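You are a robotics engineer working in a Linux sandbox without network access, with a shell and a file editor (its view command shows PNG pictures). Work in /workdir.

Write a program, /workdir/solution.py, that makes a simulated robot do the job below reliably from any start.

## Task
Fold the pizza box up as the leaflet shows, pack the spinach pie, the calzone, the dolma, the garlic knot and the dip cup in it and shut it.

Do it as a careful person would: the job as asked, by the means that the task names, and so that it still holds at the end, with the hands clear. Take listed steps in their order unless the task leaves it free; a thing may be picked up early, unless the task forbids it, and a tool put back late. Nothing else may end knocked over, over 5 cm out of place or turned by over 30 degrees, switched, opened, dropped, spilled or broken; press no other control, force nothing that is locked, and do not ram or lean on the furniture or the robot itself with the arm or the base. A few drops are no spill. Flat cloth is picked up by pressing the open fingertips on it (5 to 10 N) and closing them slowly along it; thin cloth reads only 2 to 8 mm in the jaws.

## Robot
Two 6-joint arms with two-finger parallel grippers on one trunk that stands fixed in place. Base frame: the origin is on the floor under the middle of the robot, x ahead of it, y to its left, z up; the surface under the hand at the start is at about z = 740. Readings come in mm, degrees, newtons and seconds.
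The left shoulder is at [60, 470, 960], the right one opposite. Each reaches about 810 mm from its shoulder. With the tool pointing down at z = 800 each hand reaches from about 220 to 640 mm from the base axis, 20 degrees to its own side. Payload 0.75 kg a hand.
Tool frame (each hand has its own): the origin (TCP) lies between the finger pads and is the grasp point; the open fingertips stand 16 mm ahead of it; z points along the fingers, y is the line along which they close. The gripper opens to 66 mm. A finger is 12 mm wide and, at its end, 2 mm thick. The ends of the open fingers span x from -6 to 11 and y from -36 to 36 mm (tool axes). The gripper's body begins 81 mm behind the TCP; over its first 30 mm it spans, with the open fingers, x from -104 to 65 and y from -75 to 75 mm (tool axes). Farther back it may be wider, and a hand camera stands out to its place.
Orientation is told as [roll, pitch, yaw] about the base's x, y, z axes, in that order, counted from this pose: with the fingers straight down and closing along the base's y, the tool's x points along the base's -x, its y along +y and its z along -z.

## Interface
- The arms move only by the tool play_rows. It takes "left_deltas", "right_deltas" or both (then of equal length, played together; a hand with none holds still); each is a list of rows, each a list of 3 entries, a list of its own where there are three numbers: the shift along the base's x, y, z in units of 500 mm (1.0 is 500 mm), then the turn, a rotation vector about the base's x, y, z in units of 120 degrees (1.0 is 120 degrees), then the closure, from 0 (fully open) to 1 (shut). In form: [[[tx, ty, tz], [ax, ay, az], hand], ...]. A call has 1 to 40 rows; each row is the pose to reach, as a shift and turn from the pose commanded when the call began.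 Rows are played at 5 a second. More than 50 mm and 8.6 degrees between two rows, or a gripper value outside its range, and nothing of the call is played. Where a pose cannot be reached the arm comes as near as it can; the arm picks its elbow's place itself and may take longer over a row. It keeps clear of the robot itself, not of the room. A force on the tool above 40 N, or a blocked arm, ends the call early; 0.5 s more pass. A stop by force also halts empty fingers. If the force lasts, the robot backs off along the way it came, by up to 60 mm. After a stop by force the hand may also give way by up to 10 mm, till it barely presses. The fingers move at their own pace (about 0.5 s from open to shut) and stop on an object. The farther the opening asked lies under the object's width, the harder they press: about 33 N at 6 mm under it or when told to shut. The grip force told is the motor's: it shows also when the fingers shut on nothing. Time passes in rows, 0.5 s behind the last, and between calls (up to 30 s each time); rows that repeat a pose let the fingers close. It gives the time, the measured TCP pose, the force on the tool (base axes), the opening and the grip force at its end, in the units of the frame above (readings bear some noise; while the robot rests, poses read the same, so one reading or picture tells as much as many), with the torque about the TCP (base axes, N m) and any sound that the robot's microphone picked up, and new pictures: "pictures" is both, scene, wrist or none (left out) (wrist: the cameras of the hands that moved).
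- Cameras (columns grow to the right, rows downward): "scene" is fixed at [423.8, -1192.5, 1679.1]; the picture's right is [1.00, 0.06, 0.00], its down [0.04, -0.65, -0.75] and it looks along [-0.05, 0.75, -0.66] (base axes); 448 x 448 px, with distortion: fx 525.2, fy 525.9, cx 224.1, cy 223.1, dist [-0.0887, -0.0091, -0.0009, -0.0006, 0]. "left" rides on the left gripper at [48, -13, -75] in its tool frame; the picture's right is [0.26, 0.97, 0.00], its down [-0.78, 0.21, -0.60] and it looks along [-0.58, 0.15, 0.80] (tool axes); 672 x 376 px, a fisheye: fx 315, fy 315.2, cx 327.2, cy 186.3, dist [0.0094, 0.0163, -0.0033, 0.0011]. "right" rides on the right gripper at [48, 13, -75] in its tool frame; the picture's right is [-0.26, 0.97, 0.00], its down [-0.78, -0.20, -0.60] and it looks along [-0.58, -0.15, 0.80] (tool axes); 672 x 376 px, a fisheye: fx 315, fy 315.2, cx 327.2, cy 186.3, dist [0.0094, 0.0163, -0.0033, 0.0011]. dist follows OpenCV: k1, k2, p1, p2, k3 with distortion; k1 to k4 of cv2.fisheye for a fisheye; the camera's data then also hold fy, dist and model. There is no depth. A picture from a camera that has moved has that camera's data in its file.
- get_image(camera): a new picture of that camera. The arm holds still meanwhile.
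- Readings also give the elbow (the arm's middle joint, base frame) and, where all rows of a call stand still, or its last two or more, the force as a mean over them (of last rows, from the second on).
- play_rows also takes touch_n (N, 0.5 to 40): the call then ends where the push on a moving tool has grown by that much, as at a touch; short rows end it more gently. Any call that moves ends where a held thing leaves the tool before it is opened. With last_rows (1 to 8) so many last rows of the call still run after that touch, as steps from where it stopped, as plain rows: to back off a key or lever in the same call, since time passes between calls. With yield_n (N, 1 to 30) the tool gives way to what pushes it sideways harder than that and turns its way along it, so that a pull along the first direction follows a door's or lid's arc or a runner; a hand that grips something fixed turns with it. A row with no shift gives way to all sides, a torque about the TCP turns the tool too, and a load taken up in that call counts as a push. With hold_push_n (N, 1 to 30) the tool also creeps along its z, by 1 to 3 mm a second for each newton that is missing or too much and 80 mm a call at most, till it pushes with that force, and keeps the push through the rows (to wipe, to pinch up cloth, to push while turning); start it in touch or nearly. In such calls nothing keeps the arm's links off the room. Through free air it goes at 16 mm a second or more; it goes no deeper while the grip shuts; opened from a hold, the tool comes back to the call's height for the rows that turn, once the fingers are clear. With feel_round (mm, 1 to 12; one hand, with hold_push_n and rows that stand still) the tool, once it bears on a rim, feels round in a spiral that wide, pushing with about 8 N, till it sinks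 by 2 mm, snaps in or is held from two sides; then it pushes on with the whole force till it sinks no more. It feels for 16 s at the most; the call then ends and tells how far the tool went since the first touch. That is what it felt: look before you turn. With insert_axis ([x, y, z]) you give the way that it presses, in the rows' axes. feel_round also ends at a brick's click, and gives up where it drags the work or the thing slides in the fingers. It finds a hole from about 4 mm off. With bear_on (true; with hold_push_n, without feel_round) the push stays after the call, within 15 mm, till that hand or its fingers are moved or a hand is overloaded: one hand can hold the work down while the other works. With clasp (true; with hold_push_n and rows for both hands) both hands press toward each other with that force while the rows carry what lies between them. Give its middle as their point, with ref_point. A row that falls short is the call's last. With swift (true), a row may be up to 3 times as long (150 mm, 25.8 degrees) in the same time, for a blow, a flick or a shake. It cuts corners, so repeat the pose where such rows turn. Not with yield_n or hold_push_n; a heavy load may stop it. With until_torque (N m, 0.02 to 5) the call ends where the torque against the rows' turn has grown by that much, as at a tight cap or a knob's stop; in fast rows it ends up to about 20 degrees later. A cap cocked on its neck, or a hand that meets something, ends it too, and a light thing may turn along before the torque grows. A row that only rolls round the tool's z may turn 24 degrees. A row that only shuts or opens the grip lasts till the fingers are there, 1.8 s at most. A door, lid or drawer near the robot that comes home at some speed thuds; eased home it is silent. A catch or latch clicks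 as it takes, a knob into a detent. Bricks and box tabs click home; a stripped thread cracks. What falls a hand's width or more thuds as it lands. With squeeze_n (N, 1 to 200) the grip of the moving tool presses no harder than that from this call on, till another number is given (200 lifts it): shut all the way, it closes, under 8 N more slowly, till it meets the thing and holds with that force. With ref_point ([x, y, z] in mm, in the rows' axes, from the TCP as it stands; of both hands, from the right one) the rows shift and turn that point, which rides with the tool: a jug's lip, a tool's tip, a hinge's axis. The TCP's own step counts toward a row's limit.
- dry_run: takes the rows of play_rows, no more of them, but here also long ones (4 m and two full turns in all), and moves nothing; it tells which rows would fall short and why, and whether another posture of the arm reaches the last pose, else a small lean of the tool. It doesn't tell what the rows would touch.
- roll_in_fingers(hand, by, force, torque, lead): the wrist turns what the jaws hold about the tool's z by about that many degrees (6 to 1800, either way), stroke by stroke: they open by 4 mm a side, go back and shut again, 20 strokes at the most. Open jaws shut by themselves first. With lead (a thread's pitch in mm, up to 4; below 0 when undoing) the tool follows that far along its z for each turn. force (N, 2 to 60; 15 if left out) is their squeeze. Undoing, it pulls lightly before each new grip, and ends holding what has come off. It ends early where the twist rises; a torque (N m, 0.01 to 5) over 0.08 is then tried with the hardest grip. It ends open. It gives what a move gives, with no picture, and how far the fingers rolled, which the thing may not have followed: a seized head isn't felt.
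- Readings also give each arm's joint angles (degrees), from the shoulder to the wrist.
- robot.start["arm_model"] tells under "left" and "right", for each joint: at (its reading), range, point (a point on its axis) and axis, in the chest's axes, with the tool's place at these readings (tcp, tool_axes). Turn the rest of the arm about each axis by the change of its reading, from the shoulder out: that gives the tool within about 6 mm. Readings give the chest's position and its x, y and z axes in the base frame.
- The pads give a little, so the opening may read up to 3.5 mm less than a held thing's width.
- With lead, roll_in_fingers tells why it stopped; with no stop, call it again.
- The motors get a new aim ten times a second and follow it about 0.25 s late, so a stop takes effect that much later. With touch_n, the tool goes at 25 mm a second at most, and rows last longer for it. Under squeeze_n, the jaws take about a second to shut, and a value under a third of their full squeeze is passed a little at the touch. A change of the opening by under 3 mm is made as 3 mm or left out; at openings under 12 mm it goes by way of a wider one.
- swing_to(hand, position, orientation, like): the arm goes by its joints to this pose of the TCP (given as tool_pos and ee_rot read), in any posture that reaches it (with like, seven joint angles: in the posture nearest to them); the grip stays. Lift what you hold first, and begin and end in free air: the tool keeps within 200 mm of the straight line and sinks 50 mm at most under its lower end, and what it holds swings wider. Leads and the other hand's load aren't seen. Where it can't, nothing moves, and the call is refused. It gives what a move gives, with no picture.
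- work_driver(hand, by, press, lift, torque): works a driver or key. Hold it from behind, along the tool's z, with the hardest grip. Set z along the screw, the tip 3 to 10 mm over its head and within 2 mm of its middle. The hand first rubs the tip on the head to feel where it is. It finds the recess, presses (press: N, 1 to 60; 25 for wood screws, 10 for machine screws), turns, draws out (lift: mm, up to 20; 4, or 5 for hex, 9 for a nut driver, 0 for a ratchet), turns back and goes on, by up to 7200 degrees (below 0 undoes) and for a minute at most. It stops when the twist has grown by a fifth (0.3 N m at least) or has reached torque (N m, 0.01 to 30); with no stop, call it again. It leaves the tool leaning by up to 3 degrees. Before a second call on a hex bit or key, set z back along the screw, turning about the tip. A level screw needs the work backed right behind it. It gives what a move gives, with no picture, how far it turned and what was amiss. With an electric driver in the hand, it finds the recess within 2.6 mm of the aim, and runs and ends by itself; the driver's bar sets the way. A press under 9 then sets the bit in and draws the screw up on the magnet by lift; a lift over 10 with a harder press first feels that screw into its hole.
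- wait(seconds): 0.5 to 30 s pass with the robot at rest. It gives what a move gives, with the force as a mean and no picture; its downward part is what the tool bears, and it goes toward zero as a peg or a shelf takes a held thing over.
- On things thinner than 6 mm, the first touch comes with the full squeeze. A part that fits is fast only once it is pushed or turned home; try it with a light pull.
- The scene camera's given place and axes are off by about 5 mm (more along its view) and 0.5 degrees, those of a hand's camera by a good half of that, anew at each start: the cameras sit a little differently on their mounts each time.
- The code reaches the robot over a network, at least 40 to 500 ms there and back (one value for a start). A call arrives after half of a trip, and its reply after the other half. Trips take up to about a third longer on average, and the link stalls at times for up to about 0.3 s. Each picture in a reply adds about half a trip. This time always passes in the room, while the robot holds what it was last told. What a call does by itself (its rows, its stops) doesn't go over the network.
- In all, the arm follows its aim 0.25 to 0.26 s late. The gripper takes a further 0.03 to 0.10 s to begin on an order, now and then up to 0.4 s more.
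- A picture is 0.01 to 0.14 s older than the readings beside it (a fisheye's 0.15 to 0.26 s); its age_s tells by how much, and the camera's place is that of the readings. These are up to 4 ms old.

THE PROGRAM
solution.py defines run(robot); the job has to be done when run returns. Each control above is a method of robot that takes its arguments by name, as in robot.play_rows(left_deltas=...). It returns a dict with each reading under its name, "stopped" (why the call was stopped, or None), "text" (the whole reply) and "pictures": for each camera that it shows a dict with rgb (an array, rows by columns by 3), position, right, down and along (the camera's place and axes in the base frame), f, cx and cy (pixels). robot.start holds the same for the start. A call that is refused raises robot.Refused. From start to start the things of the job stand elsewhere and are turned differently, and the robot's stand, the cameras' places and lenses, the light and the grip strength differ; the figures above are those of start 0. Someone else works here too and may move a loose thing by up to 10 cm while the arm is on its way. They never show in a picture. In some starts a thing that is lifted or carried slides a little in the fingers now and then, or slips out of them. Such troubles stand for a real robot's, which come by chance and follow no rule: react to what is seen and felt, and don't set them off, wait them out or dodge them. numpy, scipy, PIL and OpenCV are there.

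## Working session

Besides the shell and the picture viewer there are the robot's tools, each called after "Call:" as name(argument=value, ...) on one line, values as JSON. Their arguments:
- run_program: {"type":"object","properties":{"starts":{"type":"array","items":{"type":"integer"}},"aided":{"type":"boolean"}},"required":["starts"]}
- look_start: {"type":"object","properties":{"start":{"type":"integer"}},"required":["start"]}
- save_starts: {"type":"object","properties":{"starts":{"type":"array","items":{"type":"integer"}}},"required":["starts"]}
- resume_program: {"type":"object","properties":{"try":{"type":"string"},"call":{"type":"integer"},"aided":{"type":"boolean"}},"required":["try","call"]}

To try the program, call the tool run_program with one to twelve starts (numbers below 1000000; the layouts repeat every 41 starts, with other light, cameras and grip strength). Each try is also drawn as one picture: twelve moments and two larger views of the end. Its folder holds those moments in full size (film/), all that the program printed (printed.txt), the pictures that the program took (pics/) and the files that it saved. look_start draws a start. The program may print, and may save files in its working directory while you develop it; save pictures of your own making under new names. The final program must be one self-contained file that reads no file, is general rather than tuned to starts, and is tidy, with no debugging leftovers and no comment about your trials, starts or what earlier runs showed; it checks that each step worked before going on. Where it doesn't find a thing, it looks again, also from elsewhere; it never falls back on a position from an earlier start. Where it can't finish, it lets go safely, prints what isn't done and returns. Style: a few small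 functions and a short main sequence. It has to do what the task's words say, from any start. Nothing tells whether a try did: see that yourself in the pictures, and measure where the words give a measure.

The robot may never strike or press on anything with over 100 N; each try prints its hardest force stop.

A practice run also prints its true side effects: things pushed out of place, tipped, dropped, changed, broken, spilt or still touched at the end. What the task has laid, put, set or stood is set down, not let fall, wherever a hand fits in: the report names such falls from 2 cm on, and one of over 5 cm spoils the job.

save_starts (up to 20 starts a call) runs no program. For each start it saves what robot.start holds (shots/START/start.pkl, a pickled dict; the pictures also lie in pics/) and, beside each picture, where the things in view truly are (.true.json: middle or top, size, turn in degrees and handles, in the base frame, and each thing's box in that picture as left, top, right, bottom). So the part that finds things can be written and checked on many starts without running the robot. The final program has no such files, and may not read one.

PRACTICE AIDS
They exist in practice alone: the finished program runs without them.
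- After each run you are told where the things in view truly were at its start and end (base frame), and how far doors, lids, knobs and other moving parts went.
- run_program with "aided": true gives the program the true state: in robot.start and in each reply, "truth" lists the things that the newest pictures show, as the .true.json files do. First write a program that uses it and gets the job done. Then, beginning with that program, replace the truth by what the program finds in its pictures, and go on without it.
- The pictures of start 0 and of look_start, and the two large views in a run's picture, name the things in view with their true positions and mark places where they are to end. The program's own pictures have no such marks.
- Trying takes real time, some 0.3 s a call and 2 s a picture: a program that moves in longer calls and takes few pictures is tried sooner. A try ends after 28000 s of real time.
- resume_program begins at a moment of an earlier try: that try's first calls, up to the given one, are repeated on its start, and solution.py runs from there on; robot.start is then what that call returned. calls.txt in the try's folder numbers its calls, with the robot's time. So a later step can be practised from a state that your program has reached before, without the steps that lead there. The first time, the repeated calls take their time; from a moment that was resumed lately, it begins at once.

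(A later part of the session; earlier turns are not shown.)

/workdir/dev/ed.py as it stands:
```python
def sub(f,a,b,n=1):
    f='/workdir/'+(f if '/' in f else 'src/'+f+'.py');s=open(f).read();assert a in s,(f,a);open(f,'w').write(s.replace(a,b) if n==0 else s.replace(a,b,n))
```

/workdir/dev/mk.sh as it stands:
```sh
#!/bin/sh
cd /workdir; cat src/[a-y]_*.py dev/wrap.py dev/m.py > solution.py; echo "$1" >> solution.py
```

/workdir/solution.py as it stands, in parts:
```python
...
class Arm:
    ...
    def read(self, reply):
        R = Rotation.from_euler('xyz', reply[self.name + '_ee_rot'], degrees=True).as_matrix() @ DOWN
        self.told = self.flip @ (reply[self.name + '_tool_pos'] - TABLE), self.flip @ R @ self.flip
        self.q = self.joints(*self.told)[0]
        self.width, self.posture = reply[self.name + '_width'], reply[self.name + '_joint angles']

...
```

```bash
cd /workdir; cat src/j_fold.py
```

```text
# ---------------------------------------------------------------- sliding the box

# Where the middle of the box is brought to, so that the arms reach the work. It stays `apron` from the table's near
# edge, as a fingertip has to stand beside the panel that it lifts; further out, it goes `toward` the arm that holds it.
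Place = namedtuple('Place', 'x y apron toward', defaults=(50, 0))
OUTER, OUTER_FOR_LID, INNER, CENTRAL = Place(400, 135, 160, -1), Place(400, 135, 146, 1), Place(355, 135), Place(396, 30)
CLOSELY, ROUGHLY = (7, 15, 2.5), (9, 20, 3.5)    # how near to such a place will do, in x, y and yaw
LOST_MOTION = 8    # by this much the box stays behind the fingers that drag it


def pose_at(job, place):
    shift = max(job.edge + place.apron - place.x, 0)
    return np.array([place.x + shift, place.y + shift * place.toward, 0])


def come_down(job, hands, arm, way):
    """Travel to a waypoint at the box, making sure from above that the box is still there."""
    high = np.array([*way.tip[:2], 80])
    hands.travel(arm, Way(high, hands.leaned(arm, high, way.R), way.opening))
    job.confirm_box()
    hands.move(arm, way)


def press(job, hands, arm, x, y, R, force, opening=0):
    """Set the fingertips on the card and bear on it."""
    R = hands.leaned(arm, np.array([x, y, 4]), R)
    come_down(job, hands, arm, Way([x, y, 20], R, opening))
    hands.move(arm, Way([x, y, 9], R), Way([x, y, 4], R, None, -force * Z), step=5, hold=2)
    job.confirm_box()


def pinch_wall(job, hands, arm, grip):
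    """Take hold of the finished front wall."""
    come_down(job, hands, arm, Way(grip.tip + 30 * Z, grip.R, 30))
    job.confirm_box()
    hands.move(arm, Way(grip.tip, grip.R), step=10, hold=1)
    hands.move(arm, Way(grip.tip, grip.R, 0), hold=4, squeeze_n=200)
    if not 5 < arm.width < 16:
        raise Trouble('the front wall is not between the fingers')


def riding(pose, point):
    """Where a point of the box is when that lies at a pose."""
    return np.array([*pose[:2], 0]) + turn(pose[2] * Z) @ point


def drag_by_card(job, arm, poses, ys):
    """Bear on the flat card at the handiest spot; gives the waypoints that slide it through the poses, and let go."""
    hands, room, R, options = job.table, Room(job), hand(-90 * arm.side, 0, 10 * arm.side), []
    for x, y in product((0, 35, -35, 70, -70), ys):
        tips = [riding(pose, [x, y, 4]) for pose in poses]
        tips.append(tips[-1] + unit(tips[-1] - tips[0]) * min(LOST_MOTION, np.linalg.norm(tips[-1] - tips[0])))
        ways = [Way(tip, hands.leaned(arm, tip, R), 0) for tip in tips]
        lean = max(np.linalg.norm(rotvec(way.R @ R.T)) for way in ways)
        cramped = max(20 - room.around(hand_points(ways[0])), 0)
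        options.append((lean + abs(x) / 10 + abs(y - ys[0]) / 10 + 3 * cramped, ways))
    ways = min(options, key=lambda option: option[0])[1]
    press(job, hands, arm, *ways[0].tip[:2], ways[0].R, 10)
    slide = [b._replace(force=3.5 * unit(b.tip - a.tip) - 10 * Z) for a, b in zip(ways, ways[1:])]
    return slide, [ways[-1]._replace(force=-2 * Z)] * 3 + [Way(ways[-1].tip + 25 * Z, ways[-1].R)]


def drag_by_wall(job, arm, poses):
    """The same with a grip on the front wall, for when foods lie on the floor."""
    for lean in (0, -10, 10, -20, -30, -40):
        ways = [Way(riding(pose, [0, 93.2, 36]), turn(pose[2] * Z) @ hand(0, lean), 0) for pose in poses]
        if all(arm.solve(way.tip + 30 * Z, way.R)[1] > 2 for way in ways):
            break
    pinch_wall(job, job.table, arm, ways[0])
    slide = [b._replace(force=2 * unit(b.tip - a.tip) - 2 * Z) for a, b in zip(ways, ways[1:])]
    return slide + slide[-1:], [ways[-1]._replace(opening=20)] * 3 + [Way(ways[-1].tip + 30 * Z, ways[-1].R)]


def drag(job, place):
    """Slide the box to a place and square it, with one hand at its front and one on its lid."""
    poses = np.linspace(job.box.pose, pose_at(job, place), 9)
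    laden = any(in_box(job.box, name, pose, 15) for name, pose in job.foods.items())
    front = drag_by_wall(job, job.front, poses) if laden else drag_by_card(job, job.front, poses, (50, 20, 75))
    rear = drag_by_card(job, job.rear, poses, (-230, -270, -300))
    moved = deepcopy(job.box)
    moved.pose = poses[-1]
    job.move_box(moved)
    job.table.move_both({job.front: front[0], job.rear: rear[0]}, step=8, hold=2)
    job.table.move_both({job.front: front[1], job.rear: rear[1]})


def bring(job, place, near=CLOSELY):
    """Have the box lie square at a place, with nothing in the way."""
    for _ in range(4):
        clear_table(job)
        if (abs(job.box.pose - pose_at(job, place)) < near).all():
            return
        drag(job, place)
        job.locate()


# ---------------------------------------------------------------- folding

# worker: 1 for the front arm; hold: where the other hand bears down (x, y, yaw, lean, opening); spot: where along
# the crease it works; length: of the panel; moment (N mm) that bends the crease; push against the edge that lets
# the finger lift it; uplift: the share of that push with which the finger is held up, as an arm sinks when it pushes
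# away from itself; bend: how far the panel is bent over so as to spring back to `rest`; least: the angle that will do.
Fold = namedtuple('Fold', 'place worker hold spot length moment push uplift bend rest least', defaults=[None] * 3)
FOLDS = {
    'near side': Fold(OUTER, 1, (25, -30, 90, -33, OPEN), 5, 49.2, 250, 14, .15, 151, 90, 86),
    'far side': Fold(INNER, 1, (-25, -30, 90, -33, OPEN), 5, 49.2, 250, 14, 0, 151, 90, 86),
    'inner wall': Fold(INNER, 1, (0, -45, -90, -25, 0), 0, 45.7, 230, 14, 0),
    'far wing': Fold(INNER, -1, (-35, -230, -90, 33, 56), -255, 39.5, 230, 16, .05, 156, 95, 87),
    'flap': Fold(INNER, -1, (0, -190, -90, 28, 56), 0, 40, 220, 16, .1, 98, 62, 48),
    'near wing': Fold(OUTER_FOR_LID, -1, (27, -230, -90, 35, 50), -255, 39.5, 230, 16, .25, 156, 95, 87)}
SPRING_BACK = .65    # the share of a further bend that stays


class Crease:
    """Folds one panel up from the table with one fingertip, while the other hand holds the box down."""

    RAISING = (0, 0, 6, 14, 23), (32, 38)    # the angles by which the edge is raised: as far as needed, and further

    def __init__(self, job, name):
        self.job, self.hands, self.fold, self.out = job, job.hands, FOLDS[name], PANELS[name].out
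        self.worker, self.holder = job.arms[::self.fold.worker]
        self.sideways = abs(self.out[0]) * self.fold.worker * Y    # along the crease, away from the other hand
        self.root = self.out * (self.out @ PANELS[name].hinge) + self.fold.spot * abs(np.cross(Z, self.out))
        self.length, self.lift = self.fold.length, self.fold.moment / self.fold.length

    def axes(self, outward, sideways=0):
        return hand(-90 * abs(self.out[0]), *(outward * self.out + sideways * self.sideways)[:2])

    def way(self, r, z, R, opening, force=NONE):
        return by_finger(self.root + r * self.out + z * Z, R, self.out, opening, force)

    def force(self, angle, inward, onward):
        c, s = cos_sin(angle)
        return onward * (c * Z - s * self.out) - inward * (c * self.out + s * Z - self.fold.uplift * min(angle / 16, 1) * Z)

    def on_edge(self, angle):
        """The fingertip against the panel's edge, lifting it."""
        force = self.force(angle, self.fold.push, min(angle / 16, 1) * self.lift)
        return self.way(*(self.length * np.array(cos_sin(angle))), self.axes(8), 58, force)

    def on_face(self, angle, opening, r, share=1):
        """The fingertip on the panel's outer face, bending it further."""
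        c, s = cos_sin(angle)
        onward = self.lift * (.9 + angle / 300) + np.clip((angle - 130) / 2, 0, 8 * (self.length > 45))
        return self.way(r * c + 1.5 * s, r * s + 1.5 - 1.5 * c, self.axes(11, 12), opening, share * self.force(angle, 0, onward))

    def move(self, *ways, **options):
        self.hands.move_against(self.worker, self.holder, *ways, **options)

    def slipped(self, by=20):
        return self.hands.miss(self.worker) @ self.out < -by

    def hold_down(self):
        x, y, yaw, lean, opening = self.fold.hold
        press(self.job, self.hands, self.holder, x, y, hand(yaw, 0, lean), 20, opening)

    def seat(self, R, opening, r, uplift=0):
        """Set the finger on the table, push it against the panel's edge, and take that as the true place."""
        height = np.clip(self.hands.goal(self.worker).tip[2], 20, 85)
        self.hands.travel(self.worker, self.way(self.length + 6, 20, R, opening), height=height)
        self.move(self.way(self.length + 6, 8, R, opening), step=8)
        self.move(self.way(self.length + 6, 0, R, opening, -7 * Z), step=3, hold=1)
        self.move(self.way(r, 0, R, opening, self.fold.push * (uplift * Z - self.out) - 4.5 * Z), hold=2)
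        if not self.slipped(11):
            self.root = self.root + np.clip(self.hands.miss(self.worker), -6, 6)

    def raise_edge(self):
        """Lift the edge by friction, far enough for a fingertip to get under it; anew if the finger slips off early."""
        for _ in range(3):
            self.seat(self.axes(8), 58, self.length)
            for angles in self.RAISING:
                if held := not self.slipped():
                    self.move(*map(self.on_edge, angles), step=12, hold=1)
            self.move(self.way(self.length + 9, .7 * angles[-1], self.axes(8), 58), step=8)
            if held:
                return
        raise Trouble('the finger slips off the edge')

    def sweep(self, bend):
        """Get under the raised edge and carry the panel over."""
        R, L, ways = self.axes(11, 12), self.length, []
        self.root = self.root + self.sideways * (30 if L > 45 else 10)
        self.seat(R, 60, L - 1, self.fold.uplift)
        for a in (10, 15, *range(20, 90, 10)):
            c, s = cos_sin(a)
            force = self.force(a, self.fold.push * np.clip((70 - a) / 45, 0, 1), self.lift * (.9 + a / 300))
            ways.append(self.way(L * c + 1.5 * s - 1, np.clip(L * s - 7 - a / 15, 0, L - 16), R, 60, force))
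        self.bend_over(ways + [self.on_face(a, 20 if a > 90 else 40, L - 16) for a in (*np.arange(90, bend, 10), bend)], bend)

    def press_over(self, angle, bend):
        """Bend a panel that already stands, with shut fingers."""
        r = self.length - 14
        self.root = self.root + self.sideways * (30 if self.length > 45 else 0)
        self.hands.travel(self.worker, self.way(self.length + 6, r * cos_sin(angle)[1] - 5, self.axes(11, 12), 0))
        self.bend_over([self.on_face(a, 0, r, np.clip((a - angle + 10) / 40, 0, 1))
                        for a in (*np.arange(angle, bend, 10), bend)], bend)

    def bend_over(self, ways, bend):
        """Bend, give the crease time to set, and let it come back gently."""
        self.move(*ways, step=6, hold=1)
        self.hands.wait(15)
        back = [way._replace(force=.3 * way.force) for way in ways[::-1][:max(1, int(bend - 95) // 10)]]
        self.move(*back, self.way(0, self.length + 25, ways[-1].R, ways[-1].opening), step=8)


def ears_of(name):
    return [ear for ear in CREASES if 'ear' in ear.split() and PANELS[ear].parent == name]


def fold_up(job, name):
    """Fold a side, a wing or the flap up, by the strokes that its present angle calls for."""
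    fold = FOLDS[name]
    bring(job, fold.place)
    crease, angle = Crease(job, name), job.box.angle[name]
    short = fold.rest - angle
    bend = min(job.bent[name] + short / SPRING_BACK, 166) if name in job.bent and short < 15 else job.bent.get(name, fold.bend)
    crease.hold_down()
    if angle < 8:
        crease.raise_edge()
    if angle < 45:
        crease.sweep(bend)
    else:
        crease.press_over(angle, bend)
    job.bent[name], job.box.angle[name] = bend, fold.rest
    job.box.angle.update(dict.fromkeys(ears_of(name), -35))    # bent over, a side pushes its ears outward


def fold_ear(job, name):
    """Pinch an ear of a standing side and swing it into the box."""
    bring(job, INNER)
    hands, arm = job.hands, job.front
    sx, sy = np.sign(PANELS[name].hinge[:2])
    height, start, bend, rest = 35, max(job.box.angle[name], -30), (148 if sy > 0 else 158), (88 if sy > 0 else 94)
    root = np.array([sx * (92 + height * cos_sin(job.box.angle[PANELS[name].parent])[0]), sy * 93.3, height])

    def way(angle, opening, rise=0):
        tip = root + turn(sx * sy * angle * Z) @ [0, sy * 39, rise]
        return Way(tip, hands.leaned(arm, tip, hand(sx * sy * (max(angle, -10) - 90))), opening)

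    press(job, hands, job.rear, 0, -40 if sy > 0 else -235, hand(-90, 0, -30), 15)
    hands.travel(arm, way(start, 53, 35))
    hands.move(arm, way(start, 53), way(start + 3, 33), way(start + 6, 16), step=10, hold=1)
    hands.move(arm, way(start + 10, 0), hold=4, squeeze_n=15)
    if arm.width > 1:
        hands.move(arm, *[way(a, 0) for a in (*np.arange(start + 20, bend, 15), bend)], hold=2)
        hands.wait(12)
        if arm.width > 1:
            job.felt.add(name)
        hands.move(arm, way(120, 0), way(100, 0), way(rest, 0))
        job.box.angle[name] = rest
    here = hands.goal(arm)
    hands.move(arm, *[Way(here.tip, here.R, 16)] * 3, Way(here.tip + 45 * Z, hands.leaned(arm, here.tip + 45 * Z, here.R)), squeeze_n=200)


def on_inner_wall(wall, top, inner, r):
    """A point on the inner wall's outer face at these crease angles, the wall's direction and its normal."""
    def heading(angle):
        return np.array([0, *cos_sin(angle)])

    total = wall + top + inner
    point = np.array([0, 96.6, 1.5]) + 48.9 * heading(wall) + 6.8 * heading(wall + top) + r * heading(total)
    return point + 1.5 * heading(total - 90), heading(total), heading(total + 90)


class FrontCreases(Crease):
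    """The inner wall's edge, which hangs on three creases that all give as it is raised."""

    RAISING = (0, 4, 9, 16, 24, 32, 40), (48, 56)

    def on_edge(self, angle):
        inner = min(.42 * angle, 14)
        point, along, normal = on_inner_wall(.4 * inner, angle - 1.4 * inner, inner, self.length)
        force = min(angle / 32, 1) * self.lift * normal - self.fold.push * along
        return self.way(point[1] - PANELS['inner wall'].hinge[1], point[2] - .5, self.axes(8), 58, force)


def roll_front(hands, arm):
    """Get under the raised edge, stand the front wall up and roll the inner wall over the ears."""
    def push(wall, top, inner, r, lean, force, opening=0, behind=None, drop=0):
        """One finger on the inner wall, r from its crease; the other may back the front wall at y = `behind`."""
        point, _, normal = on_inner_wall(wall, top, inner, r)
        point = point + [0, 2 * (wall + top + inner < 150), -drop]
        if behind:
            opening = min((behind - point[1]) / cos_sin(lean)[0], 64)
        return by_finger(point, hand(0, 0, lean), -Y, opening, force * normal)

    hands.move(arm, *[Way([0, y, z], hand(0, 0, 32), 0) for y, z in ((212, 25), (210, .5), (196, .5))], step=8)
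    hands.move(arm, *[push(*angles, 46, 32, 2.5, drop=12) for angles in ((2, 17, 3), (12, 24, 6), (25, 28, 10), (42, 30, 12))],
               step=6)
    hands.move(arm, push(55, 32, 12, 34, 30, 3, 20), push(70, 36, 12, 34, 30, 3, 40), push(83, 42, 12, 34, 30, 3, 60),
               step=6, hold=1)
    hands.move(arm, push(87, 55, 13, 34, 28, 3.5, 57), push(87, 66, 14, 34, 26, 3.5, behind=109),
               push(88, 78, 14, 36, 24, 4.5, behind=104), step=4, hold=1)
    hands.move(arm, *[push(88, *row, 4.5, behind=99) for row in ((90, 16, 38, 20), (94, 30, 41, 12), (94, 45, 42, 6),
                                                                 (95, 62, 43, 4))], step=4, hold=1)
    hands.move(arm, by_finger([0, 72, 4], hand(0, 0, 4), -Y, 27, -7 * Z), step=3, hold=2)


def lock_front(hands, arm):
    """Squeeze the double wall and rock it till its tabs click into the floor, then press it home from above."""
    R = hand(0, 0, -4)
    hands.move(arm, by_finger([0, 72, 4], R, -Y, 28), step=3, hold=1)
    hands.move(arm, *[by_finger([0, y, 4], R, -Y, 101 - y, 2 * Y) for y in (78, 84)], Way([0, 95, 4], R, 0, -4 * Z), step=2, hold=3)
    for lean in (-10, 8, -10, 8, -10):
        hands.move(arm, Way([0, 94, 5], hand(0, 0, lean), 0, -10 * Z), twist=3, hold=2)
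        if lean < 0 and hands.clicks >= TABS:
            break
    hands.move(arm, Way([0, 93.2, 10], hand(0), 26), Way([0, 93.2, 75], hand(0)))
    hands.move(arm, Way([0, 91, 62], hand(60), 0), Way([0, 91, 53], hand(60)))
    hands.move(arm, Way([0, 91, 52], hand(60), 0, -22 * Z), hold=3)
    hands.move(arm, Way([0, 92, 52], hand(60)), Way([0, 92, 80], hand(60)))


FRONT, TABS = ('front wall', 'wall top', 'inner wall'), 2


def fold_front(job):
    """Stand the front wall up, roll its inner wall over the ears and lock that by its tabs."""
    bring(job, INNER)
    creases = FrontCreases(job, 'inner wall')
    hands, hands.clicks = creases.hands, job.clicks
    creases.hold_down()
    try:
        if on_inner_wall(*(job.box.angle[name] for name in FRONT), 46)[0][2] < 12:
            creases.raise_edge()
        else:
            hands.travel(job.front, Way([0, 215, 40], hand(0, 0, 32), 0))
        job.box.angle.update(dict.fromkeys(FRONT, 90))
        roll_front(hands, job.front)
        lock_front(hands, job.front)
    finally:
        job.clicks = hands.clicks
        if job.clicks >= TABS:
            job.felt.update(FRONT)
```

```bash
cd /workdir; cat src/k_shut.py src/l_main.py src/z_run.py; cat dev/wrap.py dev/m.py; cat dev/sm.sh
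```

```text
# ---------------------------------------------------------------- shutting

def toward_back(angle):
    return np.array([0, -cos_sin(angle)[0], cos_sin(angle)[1]])


def on_lid(wall, lid, r):
    """The point of the lid that is r from its crease, at these angles of back wall and lid."""
    return np.array([0, -96.7, 1.5]) + 49 * toward_back(wall) + r * toward_back(wall + lid)


def behind_lid(wall, lid, r, lean, force, forward=0):
    """The shut fingertips against the lid's outer face."""
    normal = toward_back(wall + lid + 90)
    return Way(on_lid(wall, lid, r) - 3 * normal, hand(0, 0, lean), 0, force * normal + forward * Y)


def raise_lid(hands, arm, flap):
    """Lift the lid by its flap till it stays up far enough for the fingers to get under it."""
    def pinch(total, opening):
        c, s = cos_sin(total)
        force = min(total / 14, 1) * (3 * np.array([0, -c, s]) + 1.6 * np.array([0, s, c]))
        return Way(on_lid(.5 * total, .5 * total, 183) + 10 * toward_back(total + flap), hand(0, 0, flap - 90 + total), opening, force)

    start, end = pinch(0, 36), pinch(18, 0)._replace(force=NONE)
    hands.travel(arm, start._replace(tip=start.tip - 45 * start.R[:, 2]))
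    hands.move(arm, start, step=10)
    hands.move(arm, pinch(0, 0), hold=4, squeeze_n=15)
    hands.move(arm, *[pinch(total, 0) for total in (10, 20, 30, 40, 52)], hold=1)
    hands.wait(10)
    hands.move(arm, pinch(40, 0), pinch(28, 0), end, *[end._replace(opening=33)] * 3,
               Way(end.tip - 50 * end.R[:, 2], end.R), squeeze_n=200)


def swing_lid_over(hands, arm, holder):
    """Stand the back wall up by pushing close to the lid's crease, then bend the lid over the box."""
    R = hand(0, 0, -48)
    hands.travel(arm, Way([0, -375, 60], R, 0), height=150)
    hands.move(arm, Way([0, -365, 14], R), Way([0, -306, 14], R), step=12)
    hands.move_against(arm, holder, *[behind_lid(*row) for row in (
        (3, 14, 152, -62, 1), (10, 20, 150, -72, 1.5), (22, 26, 150, -74, 1.7), (33, 30, 145, -74, 1.7),
        (33, 30, 60, -74, 2.5), (22, 42, 38, -71, 3.5), (45, 42, 38, -68, 4), (70, 42, 38, -65, 4.5),
        (90, 42, 38, -60, 6))], step=10, hold=1)
    hands.wait(12)
    hands.move_against(arm, holder, *[behind_lid(*row) for row in (
        (90, 52, 70, -55, 4), (90, 60, 95, -50, 3), (90, 64, 112, -48, 2.5), (90, 62, 110, -48, 2))], step=8, hold=1)


def tuck_flap(hands, arm, presser):
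    """Push the flap back and let it slide down the fingers, which reach in over the front wall like a shoehorn."""
    def both(y, z, lean, push, lid, press, forward=0):
        hands.move_both({arm: [Way([0, y, z], hand(0, 0, lean), 0, -push * Y)],
                         presser: [behind_lid(90, lid, 110, -48, press, forward)]}, step=4, hold=1)

    both(122, 80, 25, 0, 70, 2.5)
    both(108, 70, 25, 1, 70, 3)
    both(97, 62, 25, 2.5, 70, 3.5, 1)
    both(87, 55, 24, 3, 70, 4, 1.5)
    both(80, 48, 23, 3, 70, 4, 1.5)
    both(80, 48, 23, 3, 77, 7, 1.5)
    both(80, 48, 30, 2.5, 83, 9, 1)
    both(80, 48, 33, 2, 86, 11, 1)
    both(88, 58, 33, 0, 88, 12, 1)
    both(105, 75, 33, 0, 90, 13, 1)


def press_lid(hands, presser):
    hands.wait(15)
    tip, Q = hands.goal(presser)[:2]
    hands.move(presser, Way(tip, Q), Way(tip + 10 * Z, Q), Way(tip + 40 * Z, Q), Way(tip + [0, -150, 100], Q))


def lid_angle(job):
    return job.box.angle['back wall'] + job.box.angle['lid']


def shut(job):
    bring(job, CENTRAL, ROUGHLY)
    hands, front, rear = job.hands, job.front, job.rear
    grip = Way(np.array([-45, 93.2, 36]), hand(0, -50, 0))
    pinch_wall(job, hands, front, grip)
    hands.move(front, grip._replace(force=-8 * Z), hold=1)
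    if lid_angle(job) < 15:
        raise_lid(hands, rear, min(job.box.angle['flap'], 63))
    job.box.angle.update({'back wall': 90, 'lid': 90, 'flap': 87})
    swing_lid_over(hands, rear, front)
    away = grip.tip - 40 * grip.R[:, 2]
    hands.move(front, grip, *[grip._replace(opening=20)] * 3, Way(away, grip.R), Way(away + 60 * Y, grip.R),
               Way([-40, 220, 110], hand(0, -10, 0)), Way([0, 190, 110], hand(0, 10, 25)), Way([0, 150, 100], hand(0, 0, 25), 0))
    tuck_flap(hands, front, rear)
    press_lid(hands, rear)


# ---------------------------------------------------------------- the job

# what: for the report; act: does it; done: tells whether it is done; moves: the creases that it may change.
Step = namedtuple('Step', 'what act done moves')


def stages():
    """The leaflet's steps in their order, in groups that are checked together."""
    def standing(name):
        return Step(f'fold the {name} up', lambda job: fold_up(job, name),
                    lambda job: job.box.angle[name] >= FOLDS[name].least, [name, *ears_of(name)])

    def ear(name):
        return Step(f'fold the {name} in', lambda job: fold_ear(job, name),
                    lambda job: name in job.felt and job.box.angle[name] > 60, [name])

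    def food(name):
        return Step(f'pack the {name}', lambda job: pack(job, name), lambda job: packed(job, name), [])

    return [[Step('bring the blank within reach', measure_arms, lambda job: job.measured, [])],
            [standing('near side'), standing('far side')],
            [ear('near back ear'), ear('far back ear'), ear('near front ear'), ear('far front ear')],
            [Step('roll the front wall in', fold_front, lambda job: job.felt.issuperset(FRONT), FRONT)],
            [standing('far wing'), standing('flap'), standing('near wing')],
            [food(name) for name in SLOTS],
            [Step('shut the lid', shut, lambda job: lid_angle(job) > 174, ['back wall', 'lid', 'flap'])]]


def measure_arms(job):
    """Lay the blank at the work place and look at it from the postures that the work needs."""
    bring(job, OUTER)
    job.locate(poses=CLOSE, learn=True)
    job.measured = True


def attempt(job, step):
    """Do a step and look at what has come of it."""
    try:
        step.act(job)
    except Trouble as trouble:
        print(f'{step.what}: {trouble}')
        let_go(job)
    try:
        job.locate(step.moves)
    except Trouble:
        let_go(job)
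        job.locate(step.moves)


def achieve(job, stage, tries=5):
    """Do the first step that is not done and look at the result, till all of the stage is done."""
    tried = []
    while step := next((step for step in stage if not step.done(job)), None):
        if tried.count(step) == tries:
            raise Trouble(f'could not {step.what} in {tries} tries')
        tried.append(step)
        attempt(job, step)


def let_go(job):
    """Open the fingers a little and draw both hands back along themselves."""
    for arm in job.arms:
        tip, R = arm.goal
        if tip[2] < 80:
            clear = tip - 45 * R[:, 2]
            with suppress(Trouble):
                job.table.move(arm, Way(tip, R, arm.width + 8), Way(tip, R), Way(clear, job.table.leaned(arm, clear, R)),
                               step=8, squeeze_n=200)


def stand_clear(job):
    try:
        let_go(job)
        for arm in job.arms:
            job.stand(job.table, arm, ASIDE)
    except (Trouble, job.robot.Refused) as trouble:
        print(f'The hands could not be drawn back fully: {trouble}.')


def run(robot):
    job, left = None, stages()
    try:
        job = survey(robot, robot.start)
        while left:
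            achieve(job, left[0])
            del left[0]
    except (Trouble, robot.Refused) as trouble:
        print(f'Stopped: {trouble}.')
        print('Not done:', ', '.join(step.what for stage in left for step in stage if not (job and step.done(job))))
    if job:
        stand_clear(job)

# ================================================================ DEV WRAPPER
import pickle, sys, types, time, traceback
np.set_printoptions(suppress=True, precision=1, linewidth=200)
OUT = []
def say(*a): OUT.append(' '.join(str(x) for x in a).replace('. ', ' ').replace('  ', ' ').replace('  ', ' '))
_sol = sys.modules['sol'] = types.ModuleType('sol')
for _n, _c in list(globals().items()):
    if isinstance(_c, type) and _c.__module__ == Trouble.__module__ and _c is not Trouble: _c.__module__ = 'sol'; setattr(_sol, _n, _c)
def _pack(p): return dict(p, rgb=cv2.imencode('.png', p['rgb'])[1])
def _unpack(p): return dict(p, rgb=cv2.imdecode(p['rgb'], 1))
def _vget(v): return dict(picture=_pack(v.picture), carrier=v.carrier, q=v.q, mount=v.mount, slip=v.slip, eye=v.eye, axes=v.axes)
def _vset(v, d): v.__dict__.update(d); v.picture = _unpack(v.picture); v.classify()
View.__getstate__ = _vget; View.__setstate__ = _vset
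class Tape:
    def __init__(s, robot, n=0): s.r = robot; s.start = robot.start; s.n = n; s.t = []; s.Refused = robot.Refused; s.truth = {}; s.see(robot.start)
    def see(s, r):
        s.fresh = {t['name']: t for t in r.get('truth', [])}; s.truth.update(s.fresh)
    def __reduce__(s): return (list, ())
    def __getattr__(s, n):
        def f(**k):
            r = getattr(s.r, n)(**k); s.n += 1; s.see(r)
            s.t.append((s.n, n, {a: b for a, b in r.items() if a != 'pictures'}))
            if r.get('stopped'): say(s.n, 'STOP', r['stopped'][:110])
            for l in r['text'].split('\n'):
                if 'out of reach' in l or 'short' in l: say(s.n, 'SHORT', l[:200])
            return r
        return f
RESUME = None
def truthbox(T, m=1):
    A = []; B = []
    if 'pizza box' in T: A.append(0j); B.append(complex(*T['pizza box']['centre'][:2]))
    for k, v in {'front wall': 96.6j, 'back wall': -96.7j, 'left side': 91.5, 'right side': -91.5}.items():
        if 'pizza box ' + k in T: A.append(v); B.append(complex(*T['pizza box ' + k]['pivot'][:2]))
    if len(A) < 2: return None
    A = np.array(A); B = np.array(B); z = ((B - B.mean()) * np.conj(A - A.mean())).sum(); z /= abs(z); c = B.mean() - z * A.mean()
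    yaw = np.degrees(np.angle(z)); b = Box(c.real, m * c.imag, yaw if m > 0 else (360 - yaw) % 360 - 180)
    for n in CREASES:
        k = n.replace('far', 'left' if m > 0 else 'right').replace('near', 'right' if m > 0 else 'left').replace('wing', 'lid wing').replace('flap', 'lid flap')
        b.angle[n] = T.get('pizza box ' + k, {}).get('now', np.nan)
    return b
def abbr(n): return ''.join(w[0] for w in n.split()) if ' ' in n and n not in ('far wing', 'near wing') else {'far wing': 'Fwg', 'near wing': 'Nwg'}.get(n, n)
def spy(owner, name, after):
    f = getattr(owner, name) if owner else globals()[name]
    def g(*a, **k):
        r = f(*a, **k); after(r, *a, **k); return r
    setattr(owner, name, g) if owner else globals().__setitem__(name, g)
def _pics(job, *a, **k): job.robot.truth = {}; return _p(job, *a, **k)
_p = Job.pictures; Job.pictures = _pics
def _fit(job, views, changed=(), yaws=(), learn=False):
    t = job.robot; pickle.dump((job, views, changed, yaws, t.truth), open('fit%03d.pkl' % t.n, 'wb')) if not len(yaws) or not job.foods else 0
    r = _f(job, views, changed, yaws, learn); tb = truthbox(t.truth, job.mirror); b = job.box
    say(t.n, 'fit' if r else 'NOFIT', *Q, b.pose.round(), (b.pose - tb.pose).round(1) if tb else '',
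        *['%s=%.0f/%.0f' % (abbr(n), a, tb.angle[n] if tb else np.nan) for n, a in b.angle.items() if n in changed or tb and abs(a - tb.angle[n]) > 4])
    return r
_f = Job.fit_box; Job.fit_box = _fit
JOB = []; Q = [0, 0]
spy(Gauge, 'fit', lambda r, g, box, views, *a: Q.__setitem__(slice(0, 2), [int(r[0].sum()), '%.3f' % misfit(box, views)]))
spy(Job, '__init__', lambda r, job, *a: JOB.append(job))
def _close(r, name, views, box, known, spot, radius, step=1.):
    if step != 1: return
    job = JOB[-1]; t = job.robot; pose, score = r; T = t.fresh.get(name)
    pickle.dump((job, name, views, spot, t.truth), open('food%03d.pkl' % t.n, 'wb'))
    say(t.n, 'see', name[:5], pose.round(), '%.2f' % score, 'd=%.0f' % np.linalg.norm(pose[:2] - spot[:2]), T and (pose[:2] - np.array(T['centre'][:2]) * [1, job.mirror]).round(), T and (T['tilt'] or ''))
spy(None, 'examine', _close)
def _seek(views, box, known, ground):
    t = JOB[-1].robot; pickle.dump((JOB[-1], views, t.truth), open('seek%03d.pkl' % t.n, 'wb')); return _ff(views, box, known, ground)
_ff = find_foods; find_foods = _seek
spy(None, 'carry', lambda r, job, name, plan: say(job.robot.n, 'carry' if r else 'CARRYFAIL', name[:5], plan.arm.name[0], 'cost %.0f' % plan.cost, plan.target.pose.round(), 'w', plan.arm.width))
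spy(Job, 'seek_foods', lambda r, job, names, *a: say(job.robot.n, 'seek', *[(n[:4], *map(int, job.foods[n])) for n in names]))
spy(Crease, 'slipped', lambda r, c, *a: r and say(c.hands.robot.n, 'SLIP', c.hands.miss(c.worker).round()))
spy(Hands, 'anchor', lambda r, h, a: say(h.robot.n, 'anchor', a.name, h.miss(a).round()))
_mf = misfit
def misfit(box, views):
    r = _mf(box, views)
    if len(views) == 1: MF.append(round(r, 3))
    return r
MF = []
TRACE = ()
_mb = Hands.move_both
def _traced(hands, plans, **k):
    if not any(f.name in TRACE for f in traceback.extract_stack()) or any(f.name in ('travel', 'locate') for f in traceback.extract_stack()): r = _mb(hands, plans, **k); _mv(r, hands, plans); return r
    ways = list(zip(*plans.values())); heard = ''
    for i, w in enumerate(ways):
        r = _mb(hands, {a: [x] for a, x in zip(plans, w)}, **dict(k, pictures=CAMS, hold=k.get('hold', 0) if i == len(ways) - 1 else 0)); _mv(r, hands, plans)
    return r
CAMS = 'scene'
def _mv(r, hands, plans, **k):
    t = hands.robot
    for a in plans: LOG.append('%d %s %s e%s F%s w%.1f %s' % (t.n, 'FK'[a.side < 0], hands.goal(a).tip.round(), hands.miss(a).round(1), hands.goal(a).force.round(), a.width, r.get('heard') or ''))
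    tb = t.fresh and [(abbr(n[10:]), round(x['now'])) for n, x in t.fresh.items() if abs(x.get('now', 0)) > 2]
    if tb:
        B, L = t.truth.get('pizza box'), t.fresh.get('pizza box lid'); w = ''
        if B and L: w = 'W=%.0f' % np.degrees(np.arctan2(L['pivot'][2] - B['centre'][2], np.hypot(*(np.array(L['pivot']) - B['centre'])[:2]) - 96.7))
        LOG.append('      ' + ' '.join('%s=%d' % x for x in sorted(tb)) + ' ' + w + ' ' + str([t.fresh.get('pizza box', {}).get(k, '') for k in ('centre', 'tilt')]))
LOG = []; Hands.move_both = _traced
STAGE = [0]
def _att(job, step):
    t = job.robot; pickle.dump((job, t.n, STAGE[0]), open('stage%03d.pkl' % t.n, 'wb')); say(t.n, '==', step.what); _a(job, step)
_a = attempt; attempt = _att
DROPS = {}; NOW = [None]
_c = carry
def carry(job, name, plan):
    NOW[0] = name if STAGE[0] == 5 else None
    return _c(job, name, plan)
_tr = Hands.travel
def _travel(hands, arm, way, *on, height=85, **k):
    if k.get('carrying') and DROPS.get(NOW[0]):
        x, y = DROPS[NOW[0]].pop(0); job = JOB[-1]
        _tr(hands, arm, way._replace(tip=np.r_[riding(job.box.pose, [x, y, 0])[:2], way.tip[2]]), height=height, **k)
        hands.move(arm, hands.goal(arm)._replace(opening=arm.width + 7), hold=2)
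        hands.move(arm, hands.goal(arm)._replace(opening=0), hold=6)
        t = job.robot; T = t.fresh.get(NOW[0]); say(t.n, 'DROPPED', NOW[0], T and ((np.array(T['centre']) * [1, job.mirror, 1] - TABLE - job.box.frame()[0]).round(), T['tilt'], T['yaw']))
        raise Trouble('test drop')
    return _tr(hands, arm, way, *on, height=height, **k)
Hands.travel = _travel
def print(*a): say('PRINT', *a)
def run(robot):
    t = Tape(robot); first = 0; t0 = time.time()
    try:
        if RESUME:
            job, t.n, first = pickle.load(open('/workdir/runs/%s/stage%03d.pkl' % RESUME, 'rb')); job.robot = t; JOB.append(job); job.backdrop = Backdrop(job.ground); job.ground &= MAP[..., 0] >= job.edge
        else: job = survey(t, t.start)
        say('edge', job.edge)
        for STAGE[0], stage in list(enumerate(stages()))[first:globals().get('LAST')]:
            achieve(job, stage, globals().get('TRIES', 5))
        for arm in job.arms: job.stand(job.table, arm, ASIDE)
        say('DONE')
    except Trouble as e: say('GAVE UP', e)
    except Exception: say(traceback.format_exc())
    finally:
        say('MF', len(MF), *sorted(MF)[-4:]); say(t.n, 'calls', round(time.time() - t0), 's real')
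        open('out.txt', 'w').write('\n'.join(OUT) + '\n'); open('log.txt', 'w').write('\n'.join(LOG).replace('. ', ' ').replace('  ', ' ').replace('  ', ' ') + '\n'); pickle.dump(t.t, open('tape.pkl', 'wb'))
#!/bin/sh
# short summary of a batch: only the unusual lines
python3 - "$@" <<'P'
import glob,re,sys,os
for d in sorted(glob.glob('/workdir/runs/%s_*'%sys.argv[1]),key=lambda d:int(d.split('start')[-1])):
    if not os.path.exists(d+'/out.txt'): print(d,'no out'); continue
    L=open(d+'/out.txt').read().split('\n'); print('##',os.path.basename(d),[l for l in L if 'calls' in l or l[:2]=='MF']); last=None; nfit=0; seen=set()
    for i,l in enumerate(L):
        if ' == ' in l:
            w=l.split('== ')[1]
            if w in seen: print('  ',L[i-1][:130]); print('  AGAIN',l)
            seen.add(w); last=l; nfit=0
        elif re.search('SLIP|STOP|SHORT|PRINT|GAVE|NOFIT|CARRYFAIL|Error|File',l): print('  ',l[:150],'<',(last or '')[:34])
        elif ' seek ' in l and last: print('  ',L[i-1][:90],'->',l[:90])
        elif ' fit ' in l:
            nfit+=1
            if nfit==5: print('   many fits',last,l[:60])
P
```

```bash
cd /workdir/dev; python3 - <<'E'
from ed import sub
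sub('e_food', """        for i, j in zip(*linear_sum_assignment(scores ** 5, maximize=True)):
            found[wanted[i]] = fits[i][j]
""", """        taken = []
        for i, j in sorted(zip(*linear_sum_assignment(scores ** 5, maximize=True)), key=lambda pair: -scores[pair]):
            if all(np.linalg.norm(fits[i][j][0][:2] - place) > 25 for place in taken):
                found[wanted[i]] = fits[i][j]
                taken.append(fits[i][j][0][:2])
""")
E
cd /workdir; sh dev/mk.sh ""; python3 -c "import ast;ast.parse(open('solution.py').read())"; cat dev/y6.py | head -30
```

```text
from core import *
j0,v0,_=pickle.load(open('/workdir/runs/071_start27/seek017.pkl','rb')); j1=pickle.load(open('/workdir/runs/071_start27/stage017.pkl','rb'))[0]; j1.chart_ground(v0)
g=j1.ground; print(j1.edge, MAP[g].min(0), MAP[g].max(0))
for f,name in (('077_start27/seek726','calzone'),('079_start27/seek545','spinach pie')):
    job,views,truth=pickle.load(open('/workdir/runs/%s.pkl'%f,'rb'))
    known={n:p for n,p in job.foods.items() if n!=name and in_box(job.box,n,p,15)}
    print(find_foods(views,job.box,known,g), truth[name]['centre'])
```

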